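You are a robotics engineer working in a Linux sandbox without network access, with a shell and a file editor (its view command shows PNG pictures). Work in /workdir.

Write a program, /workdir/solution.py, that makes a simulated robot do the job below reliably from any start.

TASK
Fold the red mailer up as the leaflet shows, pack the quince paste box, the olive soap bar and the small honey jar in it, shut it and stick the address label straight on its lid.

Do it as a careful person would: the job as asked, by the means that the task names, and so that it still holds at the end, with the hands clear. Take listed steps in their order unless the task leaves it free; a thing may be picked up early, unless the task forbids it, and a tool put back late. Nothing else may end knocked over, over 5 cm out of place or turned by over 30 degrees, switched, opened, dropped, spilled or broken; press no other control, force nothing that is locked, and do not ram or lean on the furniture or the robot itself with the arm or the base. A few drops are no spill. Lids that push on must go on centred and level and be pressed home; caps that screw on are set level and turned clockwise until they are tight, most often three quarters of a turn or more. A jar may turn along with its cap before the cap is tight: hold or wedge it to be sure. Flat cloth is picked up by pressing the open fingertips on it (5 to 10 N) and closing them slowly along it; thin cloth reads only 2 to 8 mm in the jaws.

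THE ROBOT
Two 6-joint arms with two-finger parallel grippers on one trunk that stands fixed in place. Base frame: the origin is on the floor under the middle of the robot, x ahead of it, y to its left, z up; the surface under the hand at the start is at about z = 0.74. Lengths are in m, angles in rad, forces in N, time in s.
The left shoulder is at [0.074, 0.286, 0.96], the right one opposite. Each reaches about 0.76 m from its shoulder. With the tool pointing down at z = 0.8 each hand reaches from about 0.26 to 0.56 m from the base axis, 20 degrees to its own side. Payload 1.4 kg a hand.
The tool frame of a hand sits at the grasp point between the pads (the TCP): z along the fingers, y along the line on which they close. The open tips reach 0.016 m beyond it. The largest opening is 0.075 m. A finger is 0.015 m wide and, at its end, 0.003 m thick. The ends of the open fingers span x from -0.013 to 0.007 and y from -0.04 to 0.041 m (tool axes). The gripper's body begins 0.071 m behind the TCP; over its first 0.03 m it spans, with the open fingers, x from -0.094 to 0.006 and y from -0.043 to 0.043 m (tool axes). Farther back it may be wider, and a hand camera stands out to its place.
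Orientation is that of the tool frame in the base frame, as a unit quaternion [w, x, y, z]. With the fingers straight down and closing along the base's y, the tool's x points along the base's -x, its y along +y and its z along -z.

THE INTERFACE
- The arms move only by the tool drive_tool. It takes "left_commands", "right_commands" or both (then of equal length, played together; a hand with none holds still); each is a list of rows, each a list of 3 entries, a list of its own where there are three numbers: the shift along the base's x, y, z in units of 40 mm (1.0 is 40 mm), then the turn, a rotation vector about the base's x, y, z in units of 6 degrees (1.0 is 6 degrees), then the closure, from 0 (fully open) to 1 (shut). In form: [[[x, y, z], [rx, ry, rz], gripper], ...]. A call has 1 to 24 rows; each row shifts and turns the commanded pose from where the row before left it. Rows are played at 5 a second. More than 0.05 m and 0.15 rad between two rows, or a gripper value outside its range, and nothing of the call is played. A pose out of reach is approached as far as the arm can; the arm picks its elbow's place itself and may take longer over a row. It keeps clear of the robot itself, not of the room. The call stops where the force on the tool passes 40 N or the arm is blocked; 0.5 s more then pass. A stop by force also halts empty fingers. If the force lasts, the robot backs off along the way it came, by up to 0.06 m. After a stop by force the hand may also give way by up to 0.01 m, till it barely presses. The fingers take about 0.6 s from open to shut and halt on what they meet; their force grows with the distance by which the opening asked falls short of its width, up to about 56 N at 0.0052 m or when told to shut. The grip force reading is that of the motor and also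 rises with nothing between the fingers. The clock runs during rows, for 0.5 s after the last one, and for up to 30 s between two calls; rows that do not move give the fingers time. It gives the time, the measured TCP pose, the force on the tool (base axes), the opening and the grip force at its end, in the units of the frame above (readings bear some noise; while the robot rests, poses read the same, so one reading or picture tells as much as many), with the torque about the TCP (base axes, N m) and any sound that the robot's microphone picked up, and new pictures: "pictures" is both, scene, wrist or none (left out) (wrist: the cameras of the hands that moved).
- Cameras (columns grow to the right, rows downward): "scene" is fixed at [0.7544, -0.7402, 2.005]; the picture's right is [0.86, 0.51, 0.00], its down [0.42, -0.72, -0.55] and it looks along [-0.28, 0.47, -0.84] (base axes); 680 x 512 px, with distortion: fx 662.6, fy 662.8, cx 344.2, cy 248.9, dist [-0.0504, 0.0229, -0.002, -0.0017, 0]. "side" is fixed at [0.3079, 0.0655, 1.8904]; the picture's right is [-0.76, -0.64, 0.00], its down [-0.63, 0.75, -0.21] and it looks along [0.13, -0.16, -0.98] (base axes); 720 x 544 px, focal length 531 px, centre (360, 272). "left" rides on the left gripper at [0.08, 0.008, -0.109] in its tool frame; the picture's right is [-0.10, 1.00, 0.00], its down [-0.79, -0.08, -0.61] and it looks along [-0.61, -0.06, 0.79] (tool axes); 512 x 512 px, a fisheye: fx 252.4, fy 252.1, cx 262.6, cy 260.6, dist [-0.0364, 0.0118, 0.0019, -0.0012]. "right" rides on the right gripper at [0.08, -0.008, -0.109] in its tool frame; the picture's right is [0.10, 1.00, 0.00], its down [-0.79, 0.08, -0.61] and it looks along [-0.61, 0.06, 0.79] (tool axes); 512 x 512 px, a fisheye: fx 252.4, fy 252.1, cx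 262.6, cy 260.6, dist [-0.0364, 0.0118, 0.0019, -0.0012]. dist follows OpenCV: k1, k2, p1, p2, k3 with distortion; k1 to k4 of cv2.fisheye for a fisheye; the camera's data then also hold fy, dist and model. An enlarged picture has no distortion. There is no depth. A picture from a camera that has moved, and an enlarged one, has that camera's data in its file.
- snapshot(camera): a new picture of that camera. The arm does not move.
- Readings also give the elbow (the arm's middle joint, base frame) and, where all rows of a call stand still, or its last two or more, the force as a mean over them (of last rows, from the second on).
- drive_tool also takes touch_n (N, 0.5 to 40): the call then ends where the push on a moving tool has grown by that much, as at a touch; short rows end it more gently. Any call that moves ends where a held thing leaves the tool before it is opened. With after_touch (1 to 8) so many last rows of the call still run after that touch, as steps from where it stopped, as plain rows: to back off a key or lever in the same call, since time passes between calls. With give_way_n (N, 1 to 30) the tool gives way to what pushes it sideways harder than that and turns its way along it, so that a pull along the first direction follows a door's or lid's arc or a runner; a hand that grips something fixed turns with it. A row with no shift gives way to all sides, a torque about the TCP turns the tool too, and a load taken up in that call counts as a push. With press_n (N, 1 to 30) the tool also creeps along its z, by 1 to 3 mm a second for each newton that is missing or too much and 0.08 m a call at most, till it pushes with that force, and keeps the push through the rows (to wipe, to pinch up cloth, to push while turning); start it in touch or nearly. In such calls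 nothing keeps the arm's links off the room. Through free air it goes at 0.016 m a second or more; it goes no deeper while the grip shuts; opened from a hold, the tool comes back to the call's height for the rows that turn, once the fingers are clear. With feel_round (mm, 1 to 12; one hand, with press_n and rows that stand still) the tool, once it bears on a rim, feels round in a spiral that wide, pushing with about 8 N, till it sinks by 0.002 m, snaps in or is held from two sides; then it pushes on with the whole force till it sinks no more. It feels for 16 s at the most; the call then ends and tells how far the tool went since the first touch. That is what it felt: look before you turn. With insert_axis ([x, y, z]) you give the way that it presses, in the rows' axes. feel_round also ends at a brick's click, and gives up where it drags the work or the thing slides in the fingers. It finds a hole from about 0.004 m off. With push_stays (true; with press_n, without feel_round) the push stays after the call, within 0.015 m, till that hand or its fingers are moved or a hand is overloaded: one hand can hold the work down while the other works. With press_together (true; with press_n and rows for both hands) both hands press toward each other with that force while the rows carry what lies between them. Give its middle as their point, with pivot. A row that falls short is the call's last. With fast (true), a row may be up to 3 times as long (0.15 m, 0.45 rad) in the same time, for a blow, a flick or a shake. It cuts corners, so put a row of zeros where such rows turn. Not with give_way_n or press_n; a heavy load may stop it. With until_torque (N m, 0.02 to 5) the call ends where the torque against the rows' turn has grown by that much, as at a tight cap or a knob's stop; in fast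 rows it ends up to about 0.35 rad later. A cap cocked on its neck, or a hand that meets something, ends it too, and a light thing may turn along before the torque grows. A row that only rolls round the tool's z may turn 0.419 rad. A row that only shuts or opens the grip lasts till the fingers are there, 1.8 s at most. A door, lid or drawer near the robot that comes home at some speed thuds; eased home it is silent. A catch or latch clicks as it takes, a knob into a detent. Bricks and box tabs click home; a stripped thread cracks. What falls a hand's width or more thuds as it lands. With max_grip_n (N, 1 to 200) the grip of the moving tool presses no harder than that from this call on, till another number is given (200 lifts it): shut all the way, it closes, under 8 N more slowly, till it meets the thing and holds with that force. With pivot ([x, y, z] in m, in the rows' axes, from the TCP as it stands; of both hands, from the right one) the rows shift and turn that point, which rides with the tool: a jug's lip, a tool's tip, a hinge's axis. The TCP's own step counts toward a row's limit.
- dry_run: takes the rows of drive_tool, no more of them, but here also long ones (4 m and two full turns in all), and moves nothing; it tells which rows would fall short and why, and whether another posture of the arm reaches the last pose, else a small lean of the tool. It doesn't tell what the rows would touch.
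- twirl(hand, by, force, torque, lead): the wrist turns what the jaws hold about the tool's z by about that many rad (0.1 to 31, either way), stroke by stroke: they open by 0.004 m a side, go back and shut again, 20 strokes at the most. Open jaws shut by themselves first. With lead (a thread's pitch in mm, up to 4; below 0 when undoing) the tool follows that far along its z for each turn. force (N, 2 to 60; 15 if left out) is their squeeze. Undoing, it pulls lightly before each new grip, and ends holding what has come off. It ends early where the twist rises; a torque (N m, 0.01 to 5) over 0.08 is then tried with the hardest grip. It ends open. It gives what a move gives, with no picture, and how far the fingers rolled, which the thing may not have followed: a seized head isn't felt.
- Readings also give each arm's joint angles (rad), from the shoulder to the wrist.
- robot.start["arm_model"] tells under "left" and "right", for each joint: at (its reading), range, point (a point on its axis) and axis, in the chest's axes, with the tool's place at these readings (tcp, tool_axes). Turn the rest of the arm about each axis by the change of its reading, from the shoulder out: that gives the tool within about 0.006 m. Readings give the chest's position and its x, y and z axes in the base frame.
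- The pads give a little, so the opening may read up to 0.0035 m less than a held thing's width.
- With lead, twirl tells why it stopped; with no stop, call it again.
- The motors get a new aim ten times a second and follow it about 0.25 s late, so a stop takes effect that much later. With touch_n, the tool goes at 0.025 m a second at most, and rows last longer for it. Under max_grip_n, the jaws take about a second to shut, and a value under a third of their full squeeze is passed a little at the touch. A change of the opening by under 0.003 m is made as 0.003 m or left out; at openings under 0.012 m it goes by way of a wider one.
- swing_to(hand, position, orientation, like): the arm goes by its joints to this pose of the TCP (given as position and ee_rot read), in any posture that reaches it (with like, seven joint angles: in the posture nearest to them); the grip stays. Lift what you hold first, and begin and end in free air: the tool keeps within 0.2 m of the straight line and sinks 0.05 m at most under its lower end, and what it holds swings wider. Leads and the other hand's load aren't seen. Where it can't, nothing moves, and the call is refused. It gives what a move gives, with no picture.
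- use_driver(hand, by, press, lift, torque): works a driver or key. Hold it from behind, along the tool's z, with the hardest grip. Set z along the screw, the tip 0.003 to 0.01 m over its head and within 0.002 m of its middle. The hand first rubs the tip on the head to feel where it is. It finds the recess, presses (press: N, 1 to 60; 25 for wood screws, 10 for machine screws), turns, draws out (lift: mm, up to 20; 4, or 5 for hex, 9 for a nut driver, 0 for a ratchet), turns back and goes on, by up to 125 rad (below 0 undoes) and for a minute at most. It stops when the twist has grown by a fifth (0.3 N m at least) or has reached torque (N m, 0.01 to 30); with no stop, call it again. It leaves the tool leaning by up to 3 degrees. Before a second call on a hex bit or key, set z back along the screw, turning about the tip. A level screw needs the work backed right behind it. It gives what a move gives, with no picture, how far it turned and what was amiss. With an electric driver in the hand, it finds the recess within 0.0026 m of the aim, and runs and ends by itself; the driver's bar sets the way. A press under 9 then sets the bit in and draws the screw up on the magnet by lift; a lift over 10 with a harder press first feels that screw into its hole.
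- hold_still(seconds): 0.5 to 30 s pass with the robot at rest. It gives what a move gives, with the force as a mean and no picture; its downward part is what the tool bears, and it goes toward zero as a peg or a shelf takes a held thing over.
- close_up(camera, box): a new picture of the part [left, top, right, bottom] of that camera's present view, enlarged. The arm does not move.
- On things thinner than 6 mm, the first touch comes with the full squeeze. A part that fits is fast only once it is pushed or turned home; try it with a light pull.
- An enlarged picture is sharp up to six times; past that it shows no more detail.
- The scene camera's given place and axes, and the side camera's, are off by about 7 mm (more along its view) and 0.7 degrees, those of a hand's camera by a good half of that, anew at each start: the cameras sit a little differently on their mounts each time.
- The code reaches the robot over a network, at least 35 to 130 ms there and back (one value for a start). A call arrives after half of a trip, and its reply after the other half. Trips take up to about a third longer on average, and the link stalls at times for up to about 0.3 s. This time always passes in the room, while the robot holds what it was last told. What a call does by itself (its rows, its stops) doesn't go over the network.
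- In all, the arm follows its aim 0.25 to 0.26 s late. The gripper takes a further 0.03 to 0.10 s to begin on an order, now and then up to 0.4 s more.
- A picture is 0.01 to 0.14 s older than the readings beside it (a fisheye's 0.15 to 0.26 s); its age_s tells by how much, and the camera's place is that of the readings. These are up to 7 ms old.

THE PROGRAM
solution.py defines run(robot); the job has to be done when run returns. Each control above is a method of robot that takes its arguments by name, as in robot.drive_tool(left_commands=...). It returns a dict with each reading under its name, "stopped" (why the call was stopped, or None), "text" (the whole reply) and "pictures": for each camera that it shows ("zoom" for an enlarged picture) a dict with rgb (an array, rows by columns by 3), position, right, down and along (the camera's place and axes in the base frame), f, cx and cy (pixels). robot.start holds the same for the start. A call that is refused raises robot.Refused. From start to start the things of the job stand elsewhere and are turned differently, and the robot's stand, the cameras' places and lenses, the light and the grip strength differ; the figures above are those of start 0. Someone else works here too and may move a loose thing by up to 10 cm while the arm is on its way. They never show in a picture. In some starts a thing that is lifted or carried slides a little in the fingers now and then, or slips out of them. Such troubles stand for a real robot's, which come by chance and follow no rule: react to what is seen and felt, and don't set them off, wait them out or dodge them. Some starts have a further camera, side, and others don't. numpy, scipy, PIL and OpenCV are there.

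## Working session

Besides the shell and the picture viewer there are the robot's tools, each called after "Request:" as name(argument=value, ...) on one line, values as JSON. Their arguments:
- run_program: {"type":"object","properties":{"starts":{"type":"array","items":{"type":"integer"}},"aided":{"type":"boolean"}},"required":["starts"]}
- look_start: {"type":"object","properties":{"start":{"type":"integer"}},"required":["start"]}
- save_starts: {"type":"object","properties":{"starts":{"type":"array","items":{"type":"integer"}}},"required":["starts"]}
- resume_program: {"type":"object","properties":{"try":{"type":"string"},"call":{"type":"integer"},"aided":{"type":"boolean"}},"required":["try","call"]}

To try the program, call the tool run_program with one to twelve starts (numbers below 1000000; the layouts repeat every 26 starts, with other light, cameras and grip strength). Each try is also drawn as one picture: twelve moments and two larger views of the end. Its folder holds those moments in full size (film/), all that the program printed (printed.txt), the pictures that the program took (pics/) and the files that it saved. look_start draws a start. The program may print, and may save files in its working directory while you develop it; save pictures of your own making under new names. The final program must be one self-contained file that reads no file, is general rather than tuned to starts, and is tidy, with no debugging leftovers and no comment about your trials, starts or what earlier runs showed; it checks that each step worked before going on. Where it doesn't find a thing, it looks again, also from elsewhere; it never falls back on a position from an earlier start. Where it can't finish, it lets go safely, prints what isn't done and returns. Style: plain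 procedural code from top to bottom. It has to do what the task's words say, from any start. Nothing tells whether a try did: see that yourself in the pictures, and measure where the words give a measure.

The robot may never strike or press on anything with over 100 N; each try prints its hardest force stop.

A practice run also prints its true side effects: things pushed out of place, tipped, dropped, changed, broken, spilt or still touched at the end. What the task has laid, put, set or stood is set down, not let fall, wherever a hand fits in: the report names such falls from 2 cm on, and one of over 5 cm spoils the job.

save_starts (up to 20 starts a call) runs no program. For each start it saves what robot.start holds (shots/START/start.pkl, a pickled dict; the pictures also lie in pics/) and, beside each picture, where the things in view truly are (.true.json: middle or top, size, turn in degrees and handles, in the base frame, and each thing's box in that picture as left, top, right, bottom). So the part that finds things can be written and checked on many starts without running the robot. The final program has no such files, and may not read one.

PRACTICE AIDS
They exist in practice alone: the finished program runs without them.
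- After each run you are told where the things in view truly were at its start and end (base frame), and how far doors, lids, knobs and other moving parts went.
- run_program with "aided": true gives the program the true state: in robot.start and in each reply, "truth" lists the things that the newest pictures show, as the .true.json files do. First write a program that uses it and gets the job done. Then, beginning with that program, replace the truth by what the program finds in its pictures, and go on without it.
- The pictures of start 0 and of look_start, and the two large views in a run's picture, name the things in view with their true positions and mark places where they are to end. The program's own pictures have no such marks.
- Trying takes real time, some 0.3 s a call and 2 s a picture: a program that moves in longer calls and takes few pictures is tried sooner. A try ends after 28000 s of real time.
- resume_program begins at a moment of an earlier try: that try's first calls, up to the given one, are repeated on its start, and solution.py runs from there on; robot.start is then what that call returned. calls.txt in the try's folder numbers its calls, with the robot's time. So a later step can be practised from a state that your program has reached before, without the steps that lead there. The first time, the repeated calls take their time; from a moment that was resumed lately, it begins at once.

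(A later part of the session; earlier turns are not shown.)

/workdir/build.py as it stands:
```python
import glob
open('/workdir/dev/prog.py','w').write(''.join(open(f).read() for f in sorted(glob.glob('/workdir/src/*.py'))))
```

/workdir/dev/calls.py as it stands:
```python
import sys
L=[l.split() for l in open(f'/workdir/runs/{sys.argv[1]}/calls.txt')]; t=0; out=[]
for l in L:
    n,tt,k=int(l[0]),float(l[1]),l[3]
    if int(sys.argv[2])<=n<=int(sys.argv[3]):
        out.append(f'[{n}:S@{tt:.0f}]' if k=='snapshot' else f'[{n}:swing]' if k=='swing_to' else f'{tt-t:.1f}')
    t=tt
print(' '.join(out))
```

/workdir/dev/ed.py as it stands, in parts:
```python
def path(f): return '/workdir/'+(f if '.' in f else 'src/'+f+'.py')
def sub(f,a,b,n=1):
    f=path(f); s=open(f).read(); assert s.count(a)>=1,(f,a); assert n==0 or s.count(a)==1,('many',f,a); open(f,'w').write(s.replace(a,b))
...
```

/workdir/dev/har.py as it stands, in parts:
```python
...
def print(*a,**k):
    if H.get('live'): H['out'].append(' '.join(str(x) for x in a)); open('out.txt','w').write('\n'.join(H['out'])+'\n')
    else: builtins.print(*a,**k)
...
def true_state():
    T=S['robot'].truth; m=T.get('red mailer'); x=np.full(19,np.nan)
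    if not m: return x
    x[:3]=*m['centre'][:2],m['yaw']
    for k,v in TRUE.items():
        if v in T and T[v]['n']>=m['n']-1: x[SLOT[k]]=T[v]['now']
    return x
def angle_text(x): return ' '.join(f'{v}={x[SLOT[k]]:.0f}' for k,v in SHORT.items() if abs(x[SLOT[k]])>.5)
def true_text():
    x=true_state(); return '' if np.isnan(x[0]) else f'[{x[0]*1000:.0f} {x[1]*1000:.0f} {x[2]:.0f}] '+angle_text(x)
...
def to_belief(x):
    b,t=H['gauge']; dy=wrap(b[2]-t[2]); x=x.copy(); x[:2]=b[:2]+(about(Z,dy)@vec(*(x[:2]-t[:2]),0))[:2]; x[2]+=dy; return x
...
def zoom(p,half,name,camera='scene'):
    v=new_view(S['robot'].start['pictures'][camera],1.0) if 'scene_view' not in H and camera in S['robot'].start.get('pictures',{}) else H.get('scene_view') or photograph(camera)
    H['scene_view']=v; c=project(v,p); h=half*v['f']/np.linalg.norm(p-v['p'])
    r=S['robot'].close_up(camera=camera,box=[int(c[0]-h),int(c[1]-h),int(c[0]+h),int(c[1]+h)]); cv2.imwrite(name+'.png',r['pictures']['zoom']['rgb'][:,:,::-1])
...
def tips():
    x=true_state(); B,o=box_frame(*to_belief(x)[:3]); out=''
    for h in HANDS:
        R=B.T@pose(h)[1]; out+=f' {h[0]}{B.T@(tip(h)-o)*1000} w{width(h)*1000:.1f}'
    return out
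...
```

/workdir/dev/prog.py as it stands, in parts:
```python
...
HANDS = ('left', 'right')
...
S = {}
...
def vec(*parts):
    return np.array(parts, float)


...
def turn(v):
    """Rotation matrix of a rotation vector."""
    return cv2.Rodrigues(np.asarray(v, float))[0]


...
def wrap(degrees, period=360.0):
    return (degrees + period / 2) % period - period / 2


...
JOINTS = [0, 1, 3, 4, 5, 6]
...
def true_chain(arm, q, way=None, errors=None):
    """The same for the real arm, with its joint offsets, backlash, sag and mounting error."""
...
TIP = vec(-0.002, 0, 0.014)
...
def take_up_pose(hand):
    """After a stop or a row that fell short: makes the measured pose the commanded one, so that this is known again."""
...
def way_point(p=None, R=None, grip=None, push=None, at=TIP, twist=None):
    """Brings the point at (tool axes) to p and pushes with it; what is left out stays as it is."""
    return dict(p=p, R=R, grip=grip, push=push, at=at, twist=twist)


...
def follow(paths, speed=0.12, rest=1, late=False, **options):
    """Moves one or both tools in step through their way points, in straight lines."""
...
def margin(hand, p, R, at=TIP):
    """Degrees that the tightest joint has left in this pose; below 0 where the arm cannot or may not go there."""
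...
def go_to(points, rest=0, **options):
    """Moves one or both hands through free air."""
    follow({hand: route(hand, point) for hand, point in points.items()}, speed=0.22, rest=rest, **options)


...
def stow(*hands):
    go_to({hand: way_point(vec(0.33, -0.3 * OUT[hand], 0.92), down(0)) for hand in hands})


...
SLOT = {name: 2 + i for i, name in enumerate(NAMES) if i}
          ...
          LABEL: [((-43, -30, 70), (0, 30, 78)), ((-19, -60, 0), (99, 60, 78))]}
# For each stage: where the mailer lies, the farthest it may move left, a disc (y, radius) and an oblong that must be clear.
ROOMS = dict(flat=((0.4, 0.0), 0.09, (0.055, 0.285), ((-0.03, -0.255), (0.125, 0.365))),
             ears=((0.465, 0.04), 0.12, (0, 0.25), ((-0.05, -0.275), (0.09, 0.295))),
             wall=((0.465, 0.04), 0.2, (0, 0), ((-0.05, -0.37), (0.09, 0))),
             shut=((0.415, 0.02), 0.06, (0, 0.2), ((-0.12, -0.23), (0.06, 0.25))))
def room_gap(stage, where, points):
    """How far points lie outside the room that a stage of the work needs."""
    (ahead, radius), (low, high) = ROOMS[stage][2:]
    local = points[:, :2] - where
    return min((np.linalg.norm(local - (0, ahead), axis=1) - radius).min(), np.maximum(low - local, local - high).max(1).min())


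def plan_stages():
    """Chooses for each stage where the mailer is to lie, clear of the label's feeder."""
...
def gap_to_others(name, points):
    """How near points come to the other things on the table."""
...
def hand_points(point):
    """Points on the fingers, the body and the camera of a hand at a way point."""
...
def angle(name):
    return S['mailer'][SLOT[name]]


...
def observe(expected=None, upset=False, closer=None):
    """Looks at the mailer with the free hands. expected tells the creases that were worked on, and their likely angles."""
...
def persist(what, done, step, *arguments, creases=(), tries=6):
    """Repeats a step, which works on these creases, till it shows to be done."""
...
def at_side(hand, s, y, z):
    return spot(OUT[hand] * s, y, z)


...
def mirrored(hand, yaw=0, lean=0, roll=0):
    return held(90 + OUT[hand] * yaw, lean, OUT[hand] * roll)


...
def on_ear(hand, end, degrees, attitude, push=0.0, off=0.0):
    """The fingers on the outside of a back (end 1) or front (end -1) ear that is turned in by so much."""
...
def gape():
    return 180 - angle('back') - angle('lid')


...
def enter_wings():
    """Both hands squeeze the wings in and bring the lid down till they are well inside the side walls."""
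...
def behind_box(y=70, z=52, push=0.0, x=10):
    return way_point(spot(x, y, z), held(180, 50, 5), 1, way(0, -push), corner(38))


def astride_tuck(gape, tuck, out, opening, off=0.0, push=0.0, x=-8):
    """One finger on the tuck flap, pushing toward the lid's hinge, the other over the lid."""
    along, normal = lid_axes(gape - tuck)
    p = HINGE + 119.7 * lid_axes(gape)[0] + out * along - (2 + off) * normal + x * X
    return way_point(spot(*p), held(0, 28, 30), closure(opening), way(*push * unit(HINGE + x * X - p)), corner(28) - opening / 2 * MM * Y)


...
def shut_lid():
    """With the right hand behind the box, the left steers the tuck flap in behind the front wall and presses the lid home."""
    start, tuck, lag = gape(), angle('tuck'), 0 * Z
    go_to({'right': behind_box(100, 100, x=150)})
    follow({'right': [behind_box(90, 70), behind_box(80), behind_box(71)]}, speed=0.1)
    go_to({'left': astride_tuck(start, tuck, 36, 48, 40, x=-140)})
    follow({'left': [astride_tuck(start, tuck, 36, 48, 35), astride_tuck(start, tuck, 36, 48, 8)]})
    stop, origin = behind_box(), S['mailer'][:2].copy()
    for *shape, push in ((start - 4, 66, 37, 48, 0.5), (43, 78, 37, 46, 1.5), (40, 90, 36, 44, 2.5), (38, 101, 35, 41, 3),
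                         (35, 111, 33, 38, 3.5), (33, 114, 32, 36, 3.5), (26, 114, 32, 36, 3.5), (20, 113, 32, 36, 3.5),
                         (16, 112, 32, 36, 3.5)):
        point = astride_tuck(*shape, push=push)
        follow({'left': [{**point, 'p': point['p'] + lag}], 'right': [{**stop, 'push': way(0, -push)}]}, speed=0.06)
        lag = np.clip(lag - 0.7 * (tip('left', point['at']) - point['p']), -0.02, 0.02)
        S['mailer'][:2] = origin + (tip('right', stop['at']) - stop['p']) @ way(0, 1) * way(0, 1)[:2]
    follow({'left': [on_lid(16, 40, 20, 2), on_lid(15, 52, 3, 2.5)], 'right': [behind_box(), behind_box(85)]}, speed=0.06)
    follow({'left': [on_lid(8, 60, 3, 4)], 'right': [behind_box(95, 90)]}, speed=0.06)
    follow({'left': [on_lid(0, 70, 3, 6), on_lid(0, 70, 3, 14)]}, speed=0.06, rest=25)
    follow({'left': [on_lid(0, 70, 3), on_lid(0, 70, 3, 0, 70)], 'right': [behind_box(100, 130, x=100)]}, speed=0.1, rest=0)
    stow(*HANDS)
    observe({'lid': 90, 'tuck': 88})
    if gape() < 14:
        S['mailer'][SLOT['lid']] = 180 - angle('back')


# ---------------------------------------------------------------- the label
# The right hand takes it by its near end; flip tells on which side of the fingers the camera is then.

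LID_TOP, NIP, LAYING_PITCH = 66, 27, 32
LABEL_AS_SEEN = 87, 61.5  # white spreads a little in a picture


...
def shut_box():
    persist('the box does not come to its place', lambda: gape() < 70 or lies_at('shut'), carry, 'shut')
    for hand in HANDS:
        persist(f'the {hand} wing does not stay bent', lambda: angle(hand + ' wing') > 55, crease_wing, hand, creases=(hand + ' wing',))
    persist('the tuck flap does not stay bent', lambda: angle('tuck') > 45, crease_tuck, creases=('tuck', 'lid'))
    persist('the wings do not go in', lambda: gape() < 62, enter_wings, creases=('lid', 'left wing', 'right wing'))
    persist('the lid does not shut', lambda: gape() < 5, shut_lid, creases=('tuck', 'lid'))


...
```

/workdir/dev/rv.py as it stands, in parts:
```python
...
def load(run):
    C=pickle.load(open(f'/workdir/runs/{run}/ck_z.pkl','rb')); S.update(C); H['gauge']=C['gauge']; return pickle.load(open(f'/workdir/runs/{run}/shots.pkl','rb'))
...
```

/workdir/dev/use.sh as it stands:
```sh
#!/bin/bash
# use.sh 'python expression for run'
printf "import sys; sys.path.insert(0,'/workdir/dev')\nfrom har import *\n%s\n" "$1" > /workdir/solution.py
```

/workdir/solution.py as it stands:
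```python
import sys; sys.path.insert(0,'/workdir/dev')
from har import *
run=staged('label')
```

```bash
cd /workdir; cp dev/prog.py solution.py; grep -n '!!\|balk' runs/121_start5228/out.txt; sed -n '/ck walls/,/ck ears/p' runs/121_start5228/out.txt | cut -c1-170; echo; sed -n '/ck packed/,/ck shut/p' runs/121_start5229/out.txt | cut -c1-170; cat dev/lg.py
```

```text
20:  !! call 277 lift_edge:1388 row 5 (left hand): the held thing left the tool; the commanded p 
26:  !! call 365 lift_edge:1388 row 5 (left hand): the held thing left the tool; the commanded p 
30:  !! call 412 fold_ears:1608 row 8 (right hand): the force on the tool passed its limit at 40 [[-1.2, 0.7, 5.0], [6.7, 1.9, -1.5]]
31:  balk 414 fold_ears:1608 the arm was held up
42:  !! call 548 work:1678 row 6 (left hand): the held thing left the tool; the commanded p 
43:  !! call 558 work:1678 row 4 (left hand): the held thing left the tool; the commanded p 
49:  !! call 627 work:1678 row 4 (left hand): the force on the tool passed its limit at 40  [[-1.7, 0.6, 1.0], [3.0, 3.8, 0.7]]
50:  balk 629 work:1678 the arm was held up
51:  !! call 631 work:1678 row 2 (right hand): the held thing left the tool; the commanded  
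== ck walls call 337 t=542.1 real=476
354 carry n562 0.97 e(1 0 0.2)  [470 38 -90] F=90 rf=-40 rb=-43
  !! call 365 lift_edge:1388 row 5 (left hand): the held thing left the tool; the commanded p 
375 bend_inner_wall n557 0.96 e(1 -1 0.0)  [470 29 -90] LI=17
393 bend_inner_wall n560 0.97 e(1 -0 0.8)  [471 36 -91] 
402 fold_ears/hold_base n239 0.94 e(1 0 0.5)  [471 36 -91] B=87
  !! call 412 fold_ears:1608 row 8 (right hand): the force on the tool passed its limit at 40 [[-1.2, 0.7, 5.0], [6.7, 1.9, -1.5]]
  balk 414 fold_ears:1608 the arm was held up
427 turn_in_ears n473 0.95 e(-1 -0 0.2) rf-90 [472 36 -90] F=86 rf=90 RI=16
434 fold_ears/hold_base n208 0.93 e(1 0 -0.1) rf-90 [472 36 -90] 
455 fold_ears/look_at_ears n431 0.93 e(0 1 0.5)  [472 36 -91] B=82 rf=93
463 fold_ears/hold_base n488 0.96 e(-1 0 0.7)  [472 36 -91] rb=88
471 fold_ears/hold_base n205 0.95 e(-1 -0 0.9)  [472 36 -91] 
492 fold_ears/look_at_ears n401 0.91 e(1 0 0.3) F-4 [473 35 -91] F=83 B=81 lf=94
== ck ears call 493 t=803.3 real=730

== ck packed call 717 t=1136.5 real=1050
722 crease_wing/hold_rim n250 0.86 e(1 0 0.8)  [414 27 -94] rb=90
733 crease_wing n245 0.89 e(2 -1 0.1)  [411 26 -92] B=91 lid=-5 lw=73
741 crease_wing/hold_rim n466 0.85 e(1 -0 0.8)  [412 19 -95] 
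747 crease_wing/hold_rim n187 0.90 e(1 0 0.6) lid-4 [412 19 -95] 
759 crease_wing n206 0.88 e(1 3 0.9)  [411 19 -96] rw=73
776 crease_tuck n582 0.86 e(1 -0 0.1)  [404 21 -95] lid=7 tk=60
791 enter_wings n478 0.88 e(2 -0 0.3)  [390 20 -94] lid=38 lw=87 rw=87
816 shut_lid n520 0.86 e(1 -0 0.3)  [389 21 -94] lw=89 rw=89
== ck shut call 817 t=1351.5 real=1321
"""lg.py run first last [keys]: tips in the true box frame and true angles, call by call"""
import sys,pickle,re; sys.path.insert(0,'/workdir/dev')
from har import *
run=sys.argv[1]; C=pickle.load(open(f'/workdir/runs/{run}/ck_z.pkl','rb')); S.update(C); H['gauge']=C['gauge']; keys=sys.argv[4].split(',') if len(sys.argv)>4 else None; old={}; oq={}
for l in pickle.load(open(f'/workdir/runs/{run}/log.pkl','rb')):
    if int(sys.argv[2])<=l[0]<=int(sys.argv[3]):
        m=re.match(r'\[(.*)\] ?(.*)',l[4]); x=vec(*map(float,m[1].split()))*[MM,MM,1]; B,o=box_frame(*to_belief(x)); s=''
        for h,q in zip(HANDS,l[5:7]):
            p,R=true_chain(S[h],np.array(q)[JOINTS])[:2]; t=B.T@(p+R@TIP-o)*1000
            if t[2]<170 and np.abs(t-oq.get(h,1e3)).max()>1.5:
                oq[h]=t; s+=f' {h[0]}({t[0]:.0f} {t[1]:.0f} {t[2]:.0f})'
                if l[3]: e=B.T@l[3][h][0]*1000; s+=f'e({e[0]:.0f} {e[1]:.0f} {e[2]:.0f})w{l[3][h][1]*1000:.0f}'
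        A=dict(a.split('=') for a in m[2].split()); A['box']=m[1]
        print(l[0],l[1].split(':')[0][:10]+s,' '.join(f'{k}={v}' for k,v in A.items() if v!='nan' and old.get(k)!=v and (not keys or k in keys))); old.update({k:v for k,v in A.items() if v!='nan'})
```

```bash
cd /workdir; sed -n 1606,1609p dev/prog.py; python3 dev/lg.py 121_start5228 409 412; python3 dev/lg.py 121_start5228 443 450; cat > /tmp/a.py <<'E'
import sys,pickle; sys.path.insert(0,'/workdir/dev')
from har import *
C=pickle.load(open('/workdir/runs/121_start5228/ck_walls.pkl','rb')); S.update(C); print(S['things'],S['stages'])
for l in pickle.load(open('/workdir/runs/121_start5228/log.pkl','rb')):
    if l[0] in (411,412,445,446,447):
        p,R,pts,_=true_chain(S['right'],np.array(l[6])[JOINTS]); print(l[0],l[1],p*1000,'wrist',pts[3:]*1000,len(l[7]['right']['rows'] or []), gap_to_others(None,hand_points(way_point(p+R@TIP,R,1)))*1000)
S['mailer'][:3]=.472,.036,-90
free=lambda s,y,z,a: way_point(at_side('right',s,y,z),mirrored('right',*a),1,0*Z)
for w in free(175,0,70,(-5,15,45)),free(180,63,70,(-5,20,47)),free(185,126,70,(-5,24,50)),free(153,126,45,(-5,23,50)),free(122,127,21,(-5,22,50)),on_ear('right',1,-30,(-5,16,48)),on_ear('right',1,25,(-2,8,42)):
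    print(w['p']*1000,gap_to_others(None,hand_points(w))*1000,margin('right',w['p'],w['R']))
E
python3 /tmp/a.py
```

```text
    if angle(hand + ' back ear') <= 65:
        go_to({hand: free(175, 0, 70, (-5, 15, 45))})
        follow({hand: [free(185, 126, 70, (-5, 24, 50)), free(122, 127, 21, (-5, 22, 50))]}, speed=0.18)
        settle(hand, within=0.002)
409 fold_ears l(-59 -4 4)e(0 -4 -1)w0 r(59 -41 28)e(-4 -1 -0)w0 F=86 B=87 lf=-42 rf=159 lb=-43 rb=-43 box=472 36 -90
410 fold_ears r(135 -9 52)e(0 7 0)w0 rf=90 RI=16
411 fold_ears r(177 -0 67)e(2 1 -4)w0 
412 fold_ears l(-58 -2 8)e(1 -2 2)w0 r(141 130 37)e(20 4 15)w0 
443 fold_ears l(-58 -4 4)e(1 -3 -1)w0 r(118 131 29)e(-2 4 6)w0 F=84 B=87 lf=-42 lb=-43 rb=-43 box=472 36 -90
444 fold_ears r(118 131 25)e(-2 4 3)w0 
445 fold_ears r(116 131 25)e(-3 4 3)w0 
446 fold_ears r(62 45 28)e(3 -1 0)w0 B=82 rf=93 rb=155 box=471 36 -91
447 fold_ears rb=156
448 fold_ears r(133 13 65)e(-1 4 4)w0 rb=88 RI=16
449 fold_ears r(201 8 99)e(2 3 2)w0 
450 observe r(113 25 144)e(-1 -2 -0)w75 lid=-7
{'quince paste box': array([0.4, 0.4, 0. ]), 'olive soap bar': array([0.6, 0.4, 0. ]), 'small honey jar': array([ 0.3, -0.4,  0. ]), 'address label': array([  0.6,  -0.3, -17.2])} {'flat': array([0.4, 0. ]), 'ears': array([0.5, 0. ]), 'wall': array([0.5, 0.1]), 'shut': array([0.4, 0. ])}
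411 fold_ears:1607 [ 459.  -147.1  816.2] wrist [[ 411.1 -270.3 1003.3]
 [ 481.2 -264.5  957.6]
 [ 458.2 -244.6  914.3]] 2 57.61804080341402
412 fold_ears:1608 [ 587.3 -111.1  784. ] wrist [[ 501.2 -244.8  947.9]
 [ 579.6 -235.1  919.9]
 [ 566.8 -215.3  872.5]] 8 0.0
445 fold_ears:1609 [588.4 -86.9 771.6] wrist [[ 503.6 -224.   934. ]
 [ 582.1 -210.7  907.8]
 [ 569.7 -191.6  860. ]] 2 0.0
446 fold_ears:1610 [499.1 -27.9 778.1] wrist [[ 382.7 -141.7  959.2]
 [ 453.8 -107.4  930.9]
 [ 448.2 -108.4  878.2]] 24 113.33430117778026
447 fold_ears:1610 [500.1 -27.4 779. ] wrist [[ 383.1 -141.6  959.5]
 [ 454.3 -107.2  931.5]
 [ 448.8 -108.1  878.8]] 6 113.02295174930265
[ 472. -139.  810.] 51.63130948209653 48.76346969172241
[ 535. -144.  810.] 24.052288412442735 48.71594702447694
[ 598. -149.  810.] 6.931369534932514 47.65651016835889
[ 598. -117.  785.] 0.0 49.395674632889
[599. -86. 761.] 0.0 50.996115588684894
[560.2 -93.2 759.5] 0.08266487266782363 48.71422757414284
[ 520.8 -100.5  759.5] 19.232184214543974 49.20391245373249
```

```bash
cd /workdir; ls shots | tr '\n' ' '; ls shots/2 shots/2/pics | head -20; cat > dev/feeder.py <<'E'
"""gap between the right hand's poses of a good run (in the mailer's frame) and the feeder of each layout"""
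import sys,pickle,re,json,glob; sys.path.insert(0,'/workdir/dev')
from har import *
def feeders():
    F={}
    for d in glob.glob('/workdir/shots/*'):
        k=int(d.split('/')[-1])%26
        for f in glob.glob(d+'/**/*.true.json',recursive=True):
            J=json.load(open(f)); J=J if isinstance(J,list) else J.get('things',J)
            for t in J:
                if t['name']=='address label': F[k]=vec(*t['centre'][:2],t['yaw']+90)
    return dict(sorted(F.items()))
if __name__=='__main__':
    for k,v in feeders().items(): print(k,v*[1000,1000,1])
E
python3 dev/feeder.py
```

```text
0 1 10 11 12 13 14 15 16 17 18 19 2 3 4 5 5206 6 7 8 9 shots/2:
pics
start.pkl

shots/2/pics:
000_left.json
000_left.png
000_left.true.json
000_right.json
000_right.png
000_right.true.json
000_scene.json
000_scene.png
000_scene.true.json
000_side.json
000_side.png
000_side.true.json
0 [ 514. -346.    0.]
1 [ 674. -245.   -2.]
2 [ 626. -261.  -18.]
3 [ 333. -383.  -20.]
4 [ 647. -505.   36.]
5 [ 410. -524.  -31.]
6 [ 532. -446.  -24.]
7 [ 515. -490.    4.]
8 [ 378. -458.  -12.]
9 [ 667. -373.   35.]
10 [ 462. -442.   23.]
11 [ 344. -366.  -21.]
12 [ 523. -316.  -38.]
13 [ 469. -307.   24.]
14 [ 490. -370.    2.]
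15 [ 441. -369.   -8.]
16 [ 352. -498.  -15.]
17 [ 552. -362.    0.]
18 [ 640. -295.   36.]
19 [ 669. -369.   27.]
```

Request:
save_starts(starts=[20,21,22,23,24,25])

```text
shots/20: start.pkl, pics/000_scene.true.json, pics/000_right.true.json, pics/000_left.true.json, pics/000_side.true.json
shots/21: start.pkl, pics/000_scene.true.json, pics/000_right.true.json, pics/000_left.true.json, pics/000_side.true.json
shots/22: start.pkl, pics/000_scene.true.json, pics/000_right.true.json, pics/000_left.true.json, pics/000_side.true.json
shots/23: start.pkl, pics/000_scene.true.json, pics/000_right.true.json, pics/000_left.true.json, pics/000_side.true.json
shots/24: start.pkl, pics/000_scene.true.json, pics/000_right.true.json, pics/000_left.true.json, pics/000_side.true.json
shots/25: start.pkl, pics/000_scene.true.json, pics/000_right.true.json, pics/000_left.true.json, pics/000_side.true.json
```

```bash
cd /workdir; cat > dev/feeder2.py <<'E'
import sys; sys.path.insert(0,'/workdir/dev')
from feeder import *
run=sys.argv[1]; C=pickle.load(open(f'/workdir/runs/{run}/ck_z.pkl','rb')); S.update(C); H['gauge']=C['gauge']
cks={k:pickle.load(open(f'/workdir/runs/{run}/ck_{k}.pkl','rb')) for k in('clear','walls','ears','sides','packed','shut')}
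own=cks['clear']['stages']; poses=[]; arm=S['right']; prev=None; carries=0
for l in pickle.load(open(f'/workdir/runs/{run}/log.pkl','rb')):
    q=np.array(l[6])[JOINTS]; m=re.match(r'\[(.*)\] ?(.*)',l[4]); x=to_belief(vec(*map(float,m[1].split()))*[MM,MM,1])
    rows=l[7]['right']['rows']
    if l[0]>cks['clear']['n'] and l[0]<=cks['shut']['n'] and rows and prev is not None and not cks['sides']['n']<l[0]<=cks['packed']['n']:
        A=dict(a.split('=') for a in m[2].split())
        stage='flat' if l[0]<=cks['walls']['n'] else 'shut' if l[0]>cks['sides']['n'] else 'wall' if float(A.get('LO',0))>80 and float(A.get('LI',0))>70 else 'ears'
        p,R=true_chain(arm,prev)[:2]
        for r in rows:
            p=p+np.array(r[0])*.04; R=turn(np.radians(np.array(r[1])*6))@R
            if p[2]<.9 and abs(wrap(x[2]-(0 if stage=='flat' else -90)))<15: poses.append((stage,l[1].split(':')[0]+':'+l[1].split(':')[1],hand_points(way_point(p+R@TIP,R,r[2]))-vec(*x[:2],0)))
    prev=q
F=feeders()
for k,f in F.items():
    S['things']={LABEL:f}; P.plan_stages(); res={}
    for stage,name,pts in poses:
        g=gap_to_others(None,pts+vec(*S['stages'][stage],0))*1000; res[stage,name]=min(g,res.get((stage,name),1e3))
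    print(k,f*[1000,1000,1],[round(v[1]*1000) for v in S['stages'].values()],' '.join(f'{s}/{n}={g:.0f}' for (s,n),g in res.items() if g<25))
E
python3 dev/feeder2.py 121_start5229
```

```text
0 [ 514. -346.    0.] [0, 40, 105, 20] ears/fold_ears:1608=11 shut/shut_lid:1917=15
1 [ 674. -245.   -2.] [0, 40, 40, 20] ears/fold_ears:1608=3 ears/fold_ears:1609=17 ears/fold_ears:1610=19
2 [ 626. -261.  -18.] [0, 40, 40, 20] ears/fold_ears:1608=0 ears/fold_ears:1609=0 ears/fold_ears:1610=3
3 [ 333. -383.  -20.] [0, 40, 45, 20] 
4 [ 647. -505.   36.] [0, 40, 40, 20] 
5 [ 410. -524.  -31.] [0, 40, 40, 20] 
6 [ 532. -446.  -24.] [0, 40, 40, 20] 
7 [ 515. -490.    4.] [0, 40, 40, 20] 
8 [ 378. -458.  -12.] [0, 40, 40, 20] 
9 [ 667. -373.   35.] [0, 40, 40, 20] 
10 [ 462. -442.   23.] [0, 40, 45, 20] 
11 [ 344. -366.  -21.] [0, 40, 70, 20] 
12 [ 523. -316.  -38.] [20, 40, 135, 20] ears/fold_ears:1607=20 ears/fold_ears:1608=4 shut/shut_lid:1917=11
13 [ 469. -307.   24.] [65, 85, 180, 20] ears/fold_ears:1607=20 ears/fold_ears:1608=7 shut/hold_rim:1810=20 shut/shut_lid:1917=4
14 [ 490. -370.    2.] [0, 40, 85, 20] 
15 [ 441. -369.   -8.] [0, 40, 85, 20] 
16 [ 352. -498.  -15.] [0, 40, 40, 20] 
17 [ 552. -362.    0.] [0, 40, 90, 20] ears/fold_ears:1608=20
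18 [ 640. -295.   36.] [0, 40, 40, 20] ears/fold_ears:1608=0 ears/fold_ears:1609=13 ears/fold_ears:1610=20
19 [ 669. -369.   27.] [0, 40, 40, 20] 
20 [ 372. -303.    9.] [50, 70, 165, 25] ears/lift_edge:1379=17 ears/fold_ears:1607=13 shut/hold_rim:1810=8 shut/stow:425=25 shut/shut_lid:1917=10
21 [ 513. -482.   19.] [0, 40, 40, 20] 
22 [ 685. -336.   14.] [0, 40, 40, 20] 
23 [ 452. -315.    4.] [30, 50, 145, 20] ears/lift_edge:1379=21 ears/fold_ears:1607=17 ears/fold_ears:1608=6 shut/hold_rim:1810=20 shut/shut_lid:1917=8
24 [ 524. -286.   16.] [55, 90, 185, 20] ears/fold_ears:1607=23 ears/fold_ears:1608=0 shut/shut_lid:1917=4
25 [ 426. -422.   -7.] [0, 40, 40, 20] 
```

```bash
cd /workdir; sed -n 1917p dev/prog.py; python3 dev/calls.py 121_start5229 790 817; python3 dev/lg.py 121_start5229 792 812; cat > dev/p5229.py <<'E'
from har import *
def peek():
    r=S['robot']; r.snapshot(camera='scene'); r.hold_still(seconds=0.5)
    builtins.print(true_text(),tips()); zoom(vec(*true_state()[:2],0.82),0.17,'z0')
E
dev/use.sh "from p5229 import *
run=adopt('121_start5229/ck_packed',peek)"
```

```text
    follow({'right': [behind_box(90, 70), behind_box(80), behind_box(71)]}, speed=0.1)
1.1 [791:S@1296] 2.4 5.0 3.0 5.4 2.3 1.2 1.2 1.1 1.0 1.0 0.9 1.2 1.1 1.2 3.5 1.6 5.4 1.5 2.4 5.4 3.0 1.1 [814:S@1348] 1.1 [816:S@1349] 2.6
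792 stow lf=90 rf=90 lb=90 LO=90 LT=95 LI=84 RO=90 RT=89 RI=90 lid=38 lw=87 rw=87 tk=60 box=390 20 -94
793 shut_lid r(146 105 105)e(3 1 -1)w0 B=91 rb=90
794 shut_lid r(3 72 55)e(1 -1 -4)w0 
795 shut_lid 
796 shut_lid 
797 shut_lid l(2 -36 159)e(1 -1 4)w48 r(4 70 56)e(1 -2 -4)w0 lid=40 tk=70
798 shut_lid l(2 -39 141)e(2 -0 3)w45 F=90 lid=46 lw=88 rw=88 tk=80
799 shut_lid l(1 -37 131)e(1 2 5)w45 lid=49 tk=90
800 shut_lid l(0 -36 120)e(1 1 4)w41 lid=52 tk=99
801 shut_lid l(-0 -32 114)e(1 1 5)w38 r(3 67 56)e(0 -5 -4)w0 lid=54 tk=109
802 shut_lid tk=114
803 shut_lid l(1 -34 102)e(0 8 12)w36 lid=60 tk=116
804 shut_lid l(2 -36 90)e(1 11 15)w36 lid=68 tk=117
805 shut_lid l(2 -40 78)e(2 12 14)w36 lid=77 lw=89 rw=89 tk=113
806 shut_lid l(1 -52 92)e(1 3 1)w53 r(5 83 59)e(1 -0 0)w0 lid=73 tk=102
807 shut_lid l(-1 -65 76)e(-4 -4 -4)w60 r(5 93 96)e(1 -2 -2)w0 lid=85 tk=95 box=389 21 -94
808 shut_lid l(-3 -70 63)e(-5 -3 -4)w70 F=89 lid=91 tk=88
809 shut_lid 
810 shut_lid l(1 -62 142)e(-1 4 3)w70 r(97 101 136)e(3 1 -3)w0 
811 stow 
812 observe 
```

Request:
resume_program(try="120_start5229", call=835, aided=true)

```text
start 5229: the program ran to its end; ended at 1359 s after 4 calls; force stops 1, the hardest at 40 N; side effects: fp box back is still touched; fp box lid is still touched; fp box flap is still touched; picture: runs/123_start5229/film.png
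truly, at the start (base frame, m): red mailer middle [0.332, 0.036, 0.741], turned -80.0 degrees; quince paste box middle [0.263, 0.446, 0.749], turned 131.0 degrees; red mailer inside top [0.336, 0.036, 0.743], turned -80.0 degrees; olive soap bar middle [0.359, 0.36, 0.749], turned -65.0 degrees; small honey jar middle [0.247, -0.275, 0.759], turned -104.0 degrees; address label middle [0.333, -0.383, 0.815], turned -110.0 degrees; red mailer right outer wall middle [0.353, -0.092, 0.741], turned to 0.0 degrees (shut 90.0, open 0.0); red mailer right wall top middle [0.359, -0.127, 0.741], turned to 0.0 degrees (shut 90.0, open 0.0); red mailer left back ear middle [0.402, 0.172, 0.741], turned to 0.0 degrees (shut 90.0, open 0.0); red mailer left outer wall middle [0.31, 0.164, 0.741], turned to 0.0 degrees (shut 90.0, open 0.0); red mailer right front ear middle [0.262, -0.1, 0.741], turned to -0.0 degrees (shut 90.0, open 0.0); red mailer left wall top middle [0.305, 0.198, 0.741], turned to 0.0 degrees (shut 90.0, open 0.0); red mailer right inner wall middle [0.365, -0.161, 0.741], turned to 0.0 degrees (shut 90.0, open 0.0); red mailer left inner wall middle [0.299, 0.232, 0.741], turned to 0.0 degrees (shut 90.0, open 0.0); red mailer right back ear middle [0.443, -0.07, 0.741], turned to 0.0 degrees (shut 90.0, open 0.0); red mailer left front ear middle [0.221, 0.141, 0.741], turned to -0.0 degrees (shut 90.0, open 0.0)
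truly, at the end (base frame, m): red mailer middle [0.394, 0.019, 0.742], turned -99.0 degrees; quince paste box middle [0.398, 0.062, 0.752], turned -4.0 degrees; red mailer inside top [0.398, 0.018, 0.743], turned -99.0 degrees; olive soap bar middle [0.372, -0.004, 0.752], turned 81.0 degrees; small honey jar middle [0.417, -0.025, 0.762], turned 165.0 degrees; address label middle [0.333, -0.383, 0.815], turned -110.0 degrees; red mailer back wall middle [0.455, 0.01, 0.773], turned to 90.2 degrees (shut 90.0, open 0.0); red mailer front wall middle [0.333, 0.028, 0.773], turned to 89.5 degrees (shut 90.0, open 0.0); red mailer lid middle [0.428, 0.014, 0.858], turned to 26.4 degrees (shut 90.0, open 0.0); red mailer tuck flap middle [0.381, 0.021, 0.893], turned to 104.8 degrees (shut 90.0, open 0.0); red mailer right back ear middle [0.414, -0.08, 0.772], turned to 89.5 degrees (shut 90.0, open 0.0); red mailer right lid wing middle [0.394, -0.073, 0.849], turned to 81.0 degrees (shut 90.0, open 0.0); red mailer right wall top middle [0.38, -0.075, 0.804], turned to 93.6 degrees (shut 90.0, open 0.0); red mailer left wall top middle [0.408, 0.113, 0.804], turned to 94.8 degrees (shut 90.0, open 0.0); red mailer right inner wall middle [0.381, -0.072, 0.773], turned to 85.7 degrees (shut 90.0, open 0.0); red mailer left lid wing middle [0.421, 0.107, 0.849], turned to 80.8 degrees (shut 90.0, open 0.0)
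truly, parts that move: red mailer right outer wall turns from 90 (shut) to 0 (open) degrees: 0 at the start, -0.2 to 90.4 on the way, 89.6 at the end; red mailer right wall top turns from 90 (shut) to 0 (open) degrees: 0 at the start, -0.4 to 98.9 on the way, 93.6 at the end; red mailer left back ear turns from 90 (shut) to 0 (open) degrees: 0 at the start, -78.1 to 150.6 on the way, 89.5 at the end; red mailer left outer wall turns from 90 (shut) to 0 (open) degrees: 0 at the start, -0.1 to 90.4 on the way, 89.6 at the end; red mailer right front ear turns from 90 (shut) to 0 (open) degrees: -0 at the start, -64.8 to 163.2 on the way, 89.5 at the end; red mailer left wall top turns from 90 (shut) to 0 (open) degrees: 0 at the start, 0 to 99.4 on the way, 94.8 at the end; red mailer right inner wall turns from 90 (shut) to 0 (open) degrees: 0 at the start, 0 to 109.8 on the way, 85.7 at the end; red mailer left inner wall turns from 90 (shut) to 0 (open) degrees: 0 at the start, 0 to 98.9 on the way, 84.5 at the end
[394 19 -99] F=90 B=90 rb=90 LT=95 RT=94 RI=86 lid=26 lw=81 rw=81 tk=105  l[  7.2 -38.2  81.6] w37.6 r[-4.7 64.8 59.6] w0.0
```

View /workdir/runs/123_start5229/z0.png

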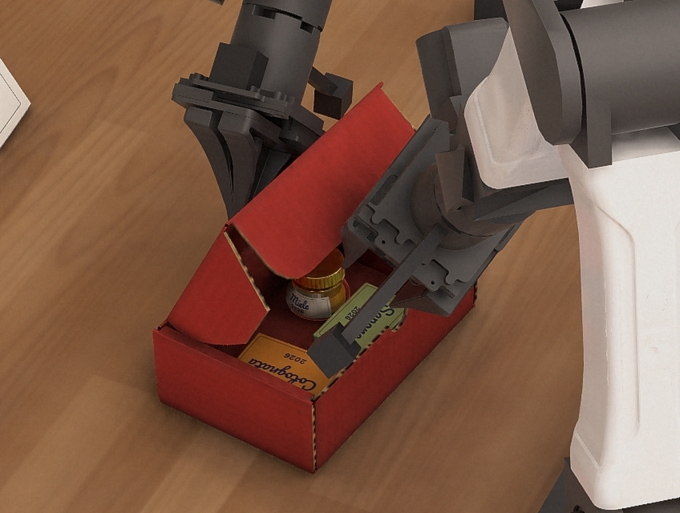

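Request:
resume_program(try="120_start5229", call=827, aided=true)

```text
start 5229: the program ran to its end; ended at 1350 s after 4 calls; force stops 1, the hardest at 40 N; side effects: fp box back is still touched; picture: runs/124_start5229/film.png
truly, at the start (base frame, m): red mailer middle [0.332, 0.036, 0.741], turned -80.0 degrees; quince paste box middle [0.263, 0.446, 0.749], turned 131.0 degrees; red mailer inside top [0.336, 0.036, 0.743], turned -80.0 degrees; olive soap bar middle [0.359, 0.36, 0.749], turned -65.0 degrees; small honey jar middle [0.247, -0.275, 0.759], turned -104.0 degrees; address label middle [0.333, -0.383, 0.815], turned -110.0 degrees; red mailer right outer wall middle [0.353, -0.092, 0.741], turned to 0.0 degrees (shut 90.0, open 0.0); red mailer right wall top middle [0.359, -0.127, 0.741], turned to 0.0 degrees (shut 90.0, open 0.0); red mailer left back ear middle [0.402, 0.172, 0.741], turned to 0.0 degrees (shut 90.0, open 0.0); red mailer left outer wall middle [0.31, 0.164, 0.741], turned to 0.0 degrees (shut 90.0, open 0.0); red mailer right front ear middle [0.262, -0.1, 0.741], turned to -0.0 degrees (shut 90.0, open 0.0); red mailer left wall top middle [0.305, 0.198, 0.741], turned to 0.0 degrees (shut 90.0, open 0.0); red mailer right inner wall middle [0.365, -0.161, 0.741], turned to 0.0 degrees (shut 90.0, open 0.0); red mailer left inner wall middle [0.299, 0.232, 0.741], turned to 0.0 degrees (shut 90.0, open 0.0); red mailer right back ear middle [0.443, -0.07, 0.741], turned to 0.0 degrees (shut 90.0, open 0.0); red mailer left front ear middle [0.221, 0.141, 0.741], turned to -0.0 degrees (shut 90.0, open 0.0)
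truly, at the end (base frame, m): red mailer middle [0.396, 0.015, 0.742], turned -92.0 degrees; quince paste box middle [0.396, 0.059, 0.752], turned 2.0 degrees; red mailer inside top [0.4, 0.015, 0.743], turned -92.0 degrees; olive soap bar middle [0.377, -0.01, 0.752], turned 87.0 degrees; small honey jar middle [0.424, -0.025, 0.762], turned 171.0 degrees; address label middle [0.333, -0.383, 0.815], turned -110.0 degrees; red mailer tuck flap middle [0.363, 0.016, 0.901], turned to 60.7 degrees (shut 90.0, open 0.0); red mailer back wall middle [0.458, 0.013, 0.773], turned to 90.1 degrees (shut 90.0, open 0.0); red mailer lid middle [0.424, 0.014, 0.854], turned to 34.1 degrees (shut 90.0, open 0.0); red mailer right back ear middle [0.427, -0.081, 0.772], turned to 89.5 degrees (shut 90.0, open 0.0); red mailer right lid wing middle [0.401, -0.074, 0.842], turned to 85.9 degrees (shut 90.0, open 0.0); red mailer right wall top middle [0.393, -0.08, 0.804], turned to 93.7 degrees (shut 90.0, open 0.0); red mailer right inner wall middle [0.393, -0.076, 0.773], turned to 85.7 degrees (shut 90.0, open 0.0); red mailer right outer wall middle [0.393, -0.083, 0.773], turned to 89.6 degrees (shut 90.0, open 0.0); red mailer left back ear middle [0.434, 0.109, 0.772], turned to 89.5 degrees (shut 90.0, open 0.0); red mailer left lid wing middle [0.408, 0.104, 0.842], turned to 85.8 degrees (shut 90.0, open 0.0)
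truly, parts that move: red mailer right outer wall turns from 90 (shut) to 0 (open) degrees: 0 at the start, -0.2 to 90.4 on the way, 89.6 at the end; red mailer right wall top turns from 90 (shut) to 0 (open) degrees: 0 at the start, -0.4 to 98.9 on the way, 93.7 at the end; red mailer left back ear turns from 90 (shut) to 0 (open) degrees: 0 at the start, -78.1 to 150.6 on the way, 89.5 at the end; red mailer left outer wall turns from 90 (shut) to 0 (open) degrees: 0 at the start, -0.1 to 90.4 on the way, 89.6 at the end; red mailer right front ear turns from 90 (shut) to 0 (open) degrees: -0 at the start, -64.8 to 163.2 on the way, 89.5 at the end; red mailer left wall top turns from 90 (shut) to 0 (open) degrees: 0 at the start, 0 to 99.4 on the way, 94.8 at the end; red mailer right inner wall turns from 90 (shut) to 0 (open) degrees: 0 at the start, 0 to 109.8 on the way, 85.7 at the end; red mailer left inner wall turns from 90 (shut) to 0 (open) degrees: 0 at the start, 0 to 98.9 on the way, 84.5 at the end
[396 15 -92] B=90 lb=90 rb=90 RO=90 RT=94 RI=86 lid=34 lw=86 rw=86 tk=61  l[ -2.2 -41.3 161.8] w48.0 r[-3.  68.7 59. ] w0.0
```

```bash
cd /workdir; cp dev/prog.py solution.py; ls runs | tail -4
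```

```text
121_start5228
121_start5229
123_start5229
124_start5229
```

View /workdir/runs/124_start5229/z0.png

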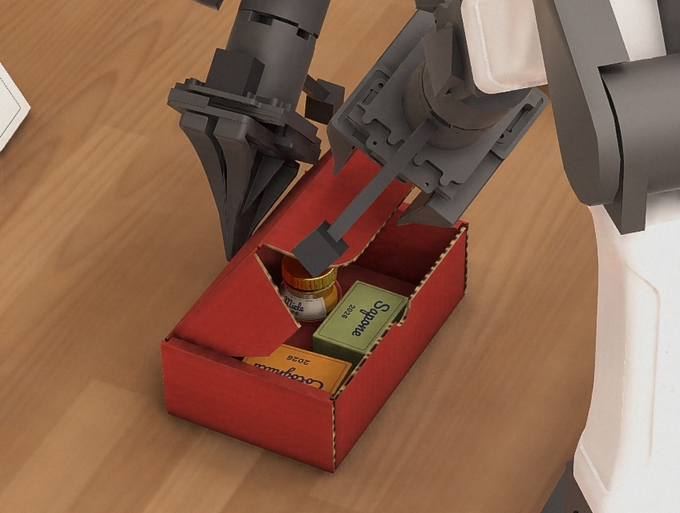

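```bash
cd /workdir; cat dev/ed.py; cat > /tmp/e.py <<'E'
import sys; sys.path.insert(0,'/workdir/dev')
from ed import *
sub('d_goods',"a disc (y, radius) and an oblong that must be clear.","a disc (y, radius) and oblongs that must be clear.")
sub('d_goods',"((-0.05, -0.275), (0.09, 0.295))),","((-0.05, -0.275), (0.09, 0.295)), ((0, -0.255), (0.2, 0))),")
sub('d_goods',"""    (ahead, radius), (low, high) = ROOMS[stage][2:]
    local = points[:, :2] - where
    return min((np.linalg.norm(local - (0, ahead), axis=1) - radius).min(), np.maximum(low - local, local - high).max(1).min())
""","""    (ahead, radius), *oblongs = ROOMS[stage][2:]
    local = points[:, :2] - where
    return min((np.linalg.norm(local - (0, ahead), axis=1) - radius).min(),
               *(np.maximum(low - local, local - high).max(1).min() for low, high in oblongs))
""")
sub('e_fold',"""        go_to({hand: free(175, 0, 70, (-5, 15, 45))})
        follow({hand: [free(185, 126, 70, (-5, 24, 50)), free(122, 127, 21, (-5, 22, 50))]}, speed=0.18)
""","""        go_to({hand: free(175, 0, 85, (-5, 15, 45))})
        follow({hand: [free(185, 122, 85, (-5, 24, 50)), free(140, 127, 65, (-5, 23, 50)), free(122, 127, 21, (-5, 22, 50))]}, speed=0.18)
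""")
sub('f_shut',"""    go_to({'right': behind_box(100, 100, x=150)})
""","""    go_to({'right': behind_box(100, 120, x=150)})
""")
sub('f_shut',"""    go_to({'left': astride_tuck(start, tuck, 36, 48, 40, x=-140)})
    follow({'left': [astride_tuck(start, tuck, 36, 48, 35), astride_tuck(start, tuck, 36, 48, 8)]})
""","""    go_to({'left': astride_tuck(start, tuck, 26, 48, 40, x=-140)})
    follow({'left': [astride_tuck(start, tuck, 26, 48, 35), astride_tuck(start, tuck, 26, 48, 8)]})
""")
sub('f_shut',"""((start - 4, 66, 37, 48, 0.5), (43, 78, 37, 46, 1.5), (40, 90, 36, 44, 2.5), (38, 101, 35, 41, 3),
                         (35, 111, 33, 38, 3.5), (33, 114, 32, 36, 3.5), (26, 114, 32, 36, 3.5), (20, 113, 32, 36, 3.5),
                         (16, 112, 32, 36, 3.5)):""","""((start - 3, 64, 26, 48, 0.5), (46, 70, 30, 48, 1), (43, 78, 35, 46, 1.5), (40, 90, 36, 44, 2.5),
                         (38, 101, 35, 41, 3), (35, 111, 33, 38, 3.5), (33, 114, 32, 36, 3.5), (26, 114, 32, 36, 3.5),
                         (20, 113, 32, 36, 3.5), (16, 112, 32, 36, 3.5)):""")
sub('f_shut',"""        S['mailer'][SLOT['lid']] = 180 - angle('back')
""","""        S['mailer'][SLOT['lid']] = 180 - angle('back')


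def lower_lid():
    if gape() < 61:
        shut_lid()
    else:
        enter_wings()
""")
sub('h_run',"""    persist('the wings do not go in', lambda: gape() < 62, enter_wings, creases=('lid', 'left wing', 'right wing'))
    persist('the lid does not shut', lambda: gape() < 5, shut_lid, creases=('tuck', 'lid'))
""","""    persist('the lid does not shut', lambda: gape() < 5, lower_lid, creases=('tuck', 'lid', 'left wing', 'right wing'), tries=12)
""")
E
python3 /tmp/e.py; python3 build.py; grep -h "enter_wings n" runs/1[012]*/out.txt | sed 's/.*e(/e(/' | cut -c1-90 | sort | awk '{print}' | grep -o "lid[-+][0-9]*\|lid=[0-9]*" | sort | uniq -c | tr '\n' ' '; python3 dev/feeder2.py 121_start5229 | grep "[0-9]=\|=[0-9]" | cut -c1-150
```

```text
def path(f): return '/workdir/'+(f if '.' in f else 'src/'+f+'.py')
def sub(f,a,b,n=1):
    f=path(f); s=open(f).read(); assert s.count(a)>=1,(f,a); assert n==0 or s.count(a)==1,('many',f,a); open(f,'w').write(s.replace(a,b))
def cut(f,a,b,new):
    """replace from the start of a up to (not including) b"""
    f=path(f); s=open(f).read(); i=s.index(a); j=s.index(b,i+1) if b else len(s); open(f,'w').write(s[:i]+new+s[j:])
      1 lid-11       3 lid-4       2 lid=36       9 lid=37      13 lid=38       1 lid=39 0 [ 514. -346.    0.] [0, 40, 105, 20] ears/fold_ears:1608=11 shut/shut_lid:1917=15
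1 [ 674. -245.   -2.] [0, 95, 40, 20] ears/fold_ears:1608=10
2 [ 626. -261.  -18.] [0, 80, 40, 20] ears/fold_ears:1608=0
12 [ 523. -316.  -38.] [20, 40, 135, 20] ears/fold_ears:1607=20 ears/fold_ears:1608=4 shut/shut_lid:1917=11
13 [ 469. -307.   24.] [65, 85, 180, 20] ears/fold_ears:1607=20 ears/fold_ears:1608=7 shut/hold_rim:1810=20 shut/shut_lid:1917=4
17 [ 552. -362.    0.] [0, 40, 90, 20] ears/fold_ears:1608=20
18 [ 640. -295.   36.] [0, 90, 40, 20] ears/fold_ears:1608=6
20 [ 372. -303.    9.] [50, 70, 165, 25] ears/lift_edge:1379=17 ears/fold_ears:1607=13 shut/hold_rim:1810=8 shut/stow:425=25 shut/shut_lid:1917=10
23 [ 452. -315.    4.] [30, 50, 145, 20] ears/lift_edge:1379=21 ears/fold_ears:1607=17 ears/fold_ears:1608=6 shut/hold_rim:1810=20 shut/shut_lid:1917=
24 [ 524. -286.   16.] [55, 90, 185, 20] ears/fold_ears:1607=23 ears/fold_ears:1608=0 shut/shut_lid:1917=4
```

```bash
cd /workdir; grep "enter_wings n" runs/1[012]*/out.txt | grep "lid[-+]" | cut -c1-140; cat > /tmp/a.py <<'E'
import sys; sys.path.insert(0,'/workdir/dev')
from feeder import *
C=pickle.load(open('/workdir/runs/121_start5229/ck_z.pkl','rb')); S.update(C)
free=lambda s,y,z,a: way_point(at_side('right',s,y,z),mirrored('right',*a),1,0*Z)
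def gaps(ws):
    out=[]
    for a,b in zip(ws,ws[1:]):
        out.append(round(min(gap_to_others(None,hand_points({**b,'p':a['p']+t*(b['p']-a['p'])})) for t in np.linspace(0,1,8))*1000))
    return out
for k,f in feeders().items():
    S['things']={LABEL:f}; P.plan_stages(); S['mailer'][:3]=*S['stages']['ears'],-90
    g=gaps([free(175,0,85,(-5,15,45)),free(185,122,85,(-5,24,50)),free(140,127,65,(-5,23,50)),free(122,127,21,(-5,22,50)),on_ear('right',1,-30,(-5,16,48))])
    S['mailer'][:3]=*S['stages']['shut']-(.02,0),-90
    h=gaps([behind_box(100,120,x=150),behind_box(90,70),behind_box(80)])+gaps([behind_box(95,90),behind_box(100,130,x=100)])
    if min(g+h)<35: print(k,S['stages']['ears']*1000,g,h)
E
python3 /tmp/a.py
```

```text
runs/109_start31/out.txt:770 enter_wings n519 0.86 e(1 -0 -0.6) lid-4 [387 21 -94] lid=38 lw=87 rw=87
runs/109_start46/out.txt:740 enter_wings n322 0.68 e(10 -1 -0.1) lf-10 lid-11 [402 21 -96] lid=36 lw=86 rw=86
runs/109_start47/out.txt:794 enter_wings n490 0.88 e(2 -1 0.1) lid-4 [396 16 -96] lid=38 lw=87 rw=87
runs/113_start41/out.txt:846 enter_wings n507 0.86 e(3 -1 -0.0) lid-4 tk+4 [387 21 -93] LI=85 lid=38 lw=87 rw=87
1 [465.  95.] [36, 29, 27, 34] [118, 132, 124]
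2 [465.  80.] [26, 17, 15, 27] [72, 101, 88]
12 [465.  40.] [22, 23, 63, 59] [36, 97, 65]
13 [465.  85.] [22, 22, 65, 63] [20, 53, 43]
18 [465.  90.] [35, 32, 39, 48] [81, 121, 94]
20 [465.  70.] [25, 65, 77, 70] [30, 65, 54]
23 [465.  50.] [23, 23, 64, 60] [30, 83, 56]
24 [465.  90.] [22, 20, 41, 37] [22, 59, 46]
```

```bash
cd /workdir; cat > dev/p5229.py <<'E'
from har import *
def again(bias=0,dx=0):
    def go():
        r=S['robot']
        for h in HANDS: take_up_pose(h)
        r.snapshot(camera='scene'); t=to_belief(true_state()); S['mailer'][:3]=t[:3]; S['mailer'][SLOT['tuck']]=60; S['mailer'][SLOT['lid']]=38
        for k in 'left wing','right wing': S['mailer'][SLOT[k]]=87
        stow(*HANDS); observe({'lid': 38, 'left wing': 87, 'right wing': 87}); print(angle_text(S['mailer']))
        S['mailer'][SLOT['lid']]+=bias; S['mailer'][0]+=dx
        P.shut_box(); builtins.print(true_text())
    return go
E
dev/use.sh "from p5229 import *
run=adopt('121_start5229/ck_packed',again(5,-0.004))"
```

```text
(no output)
```

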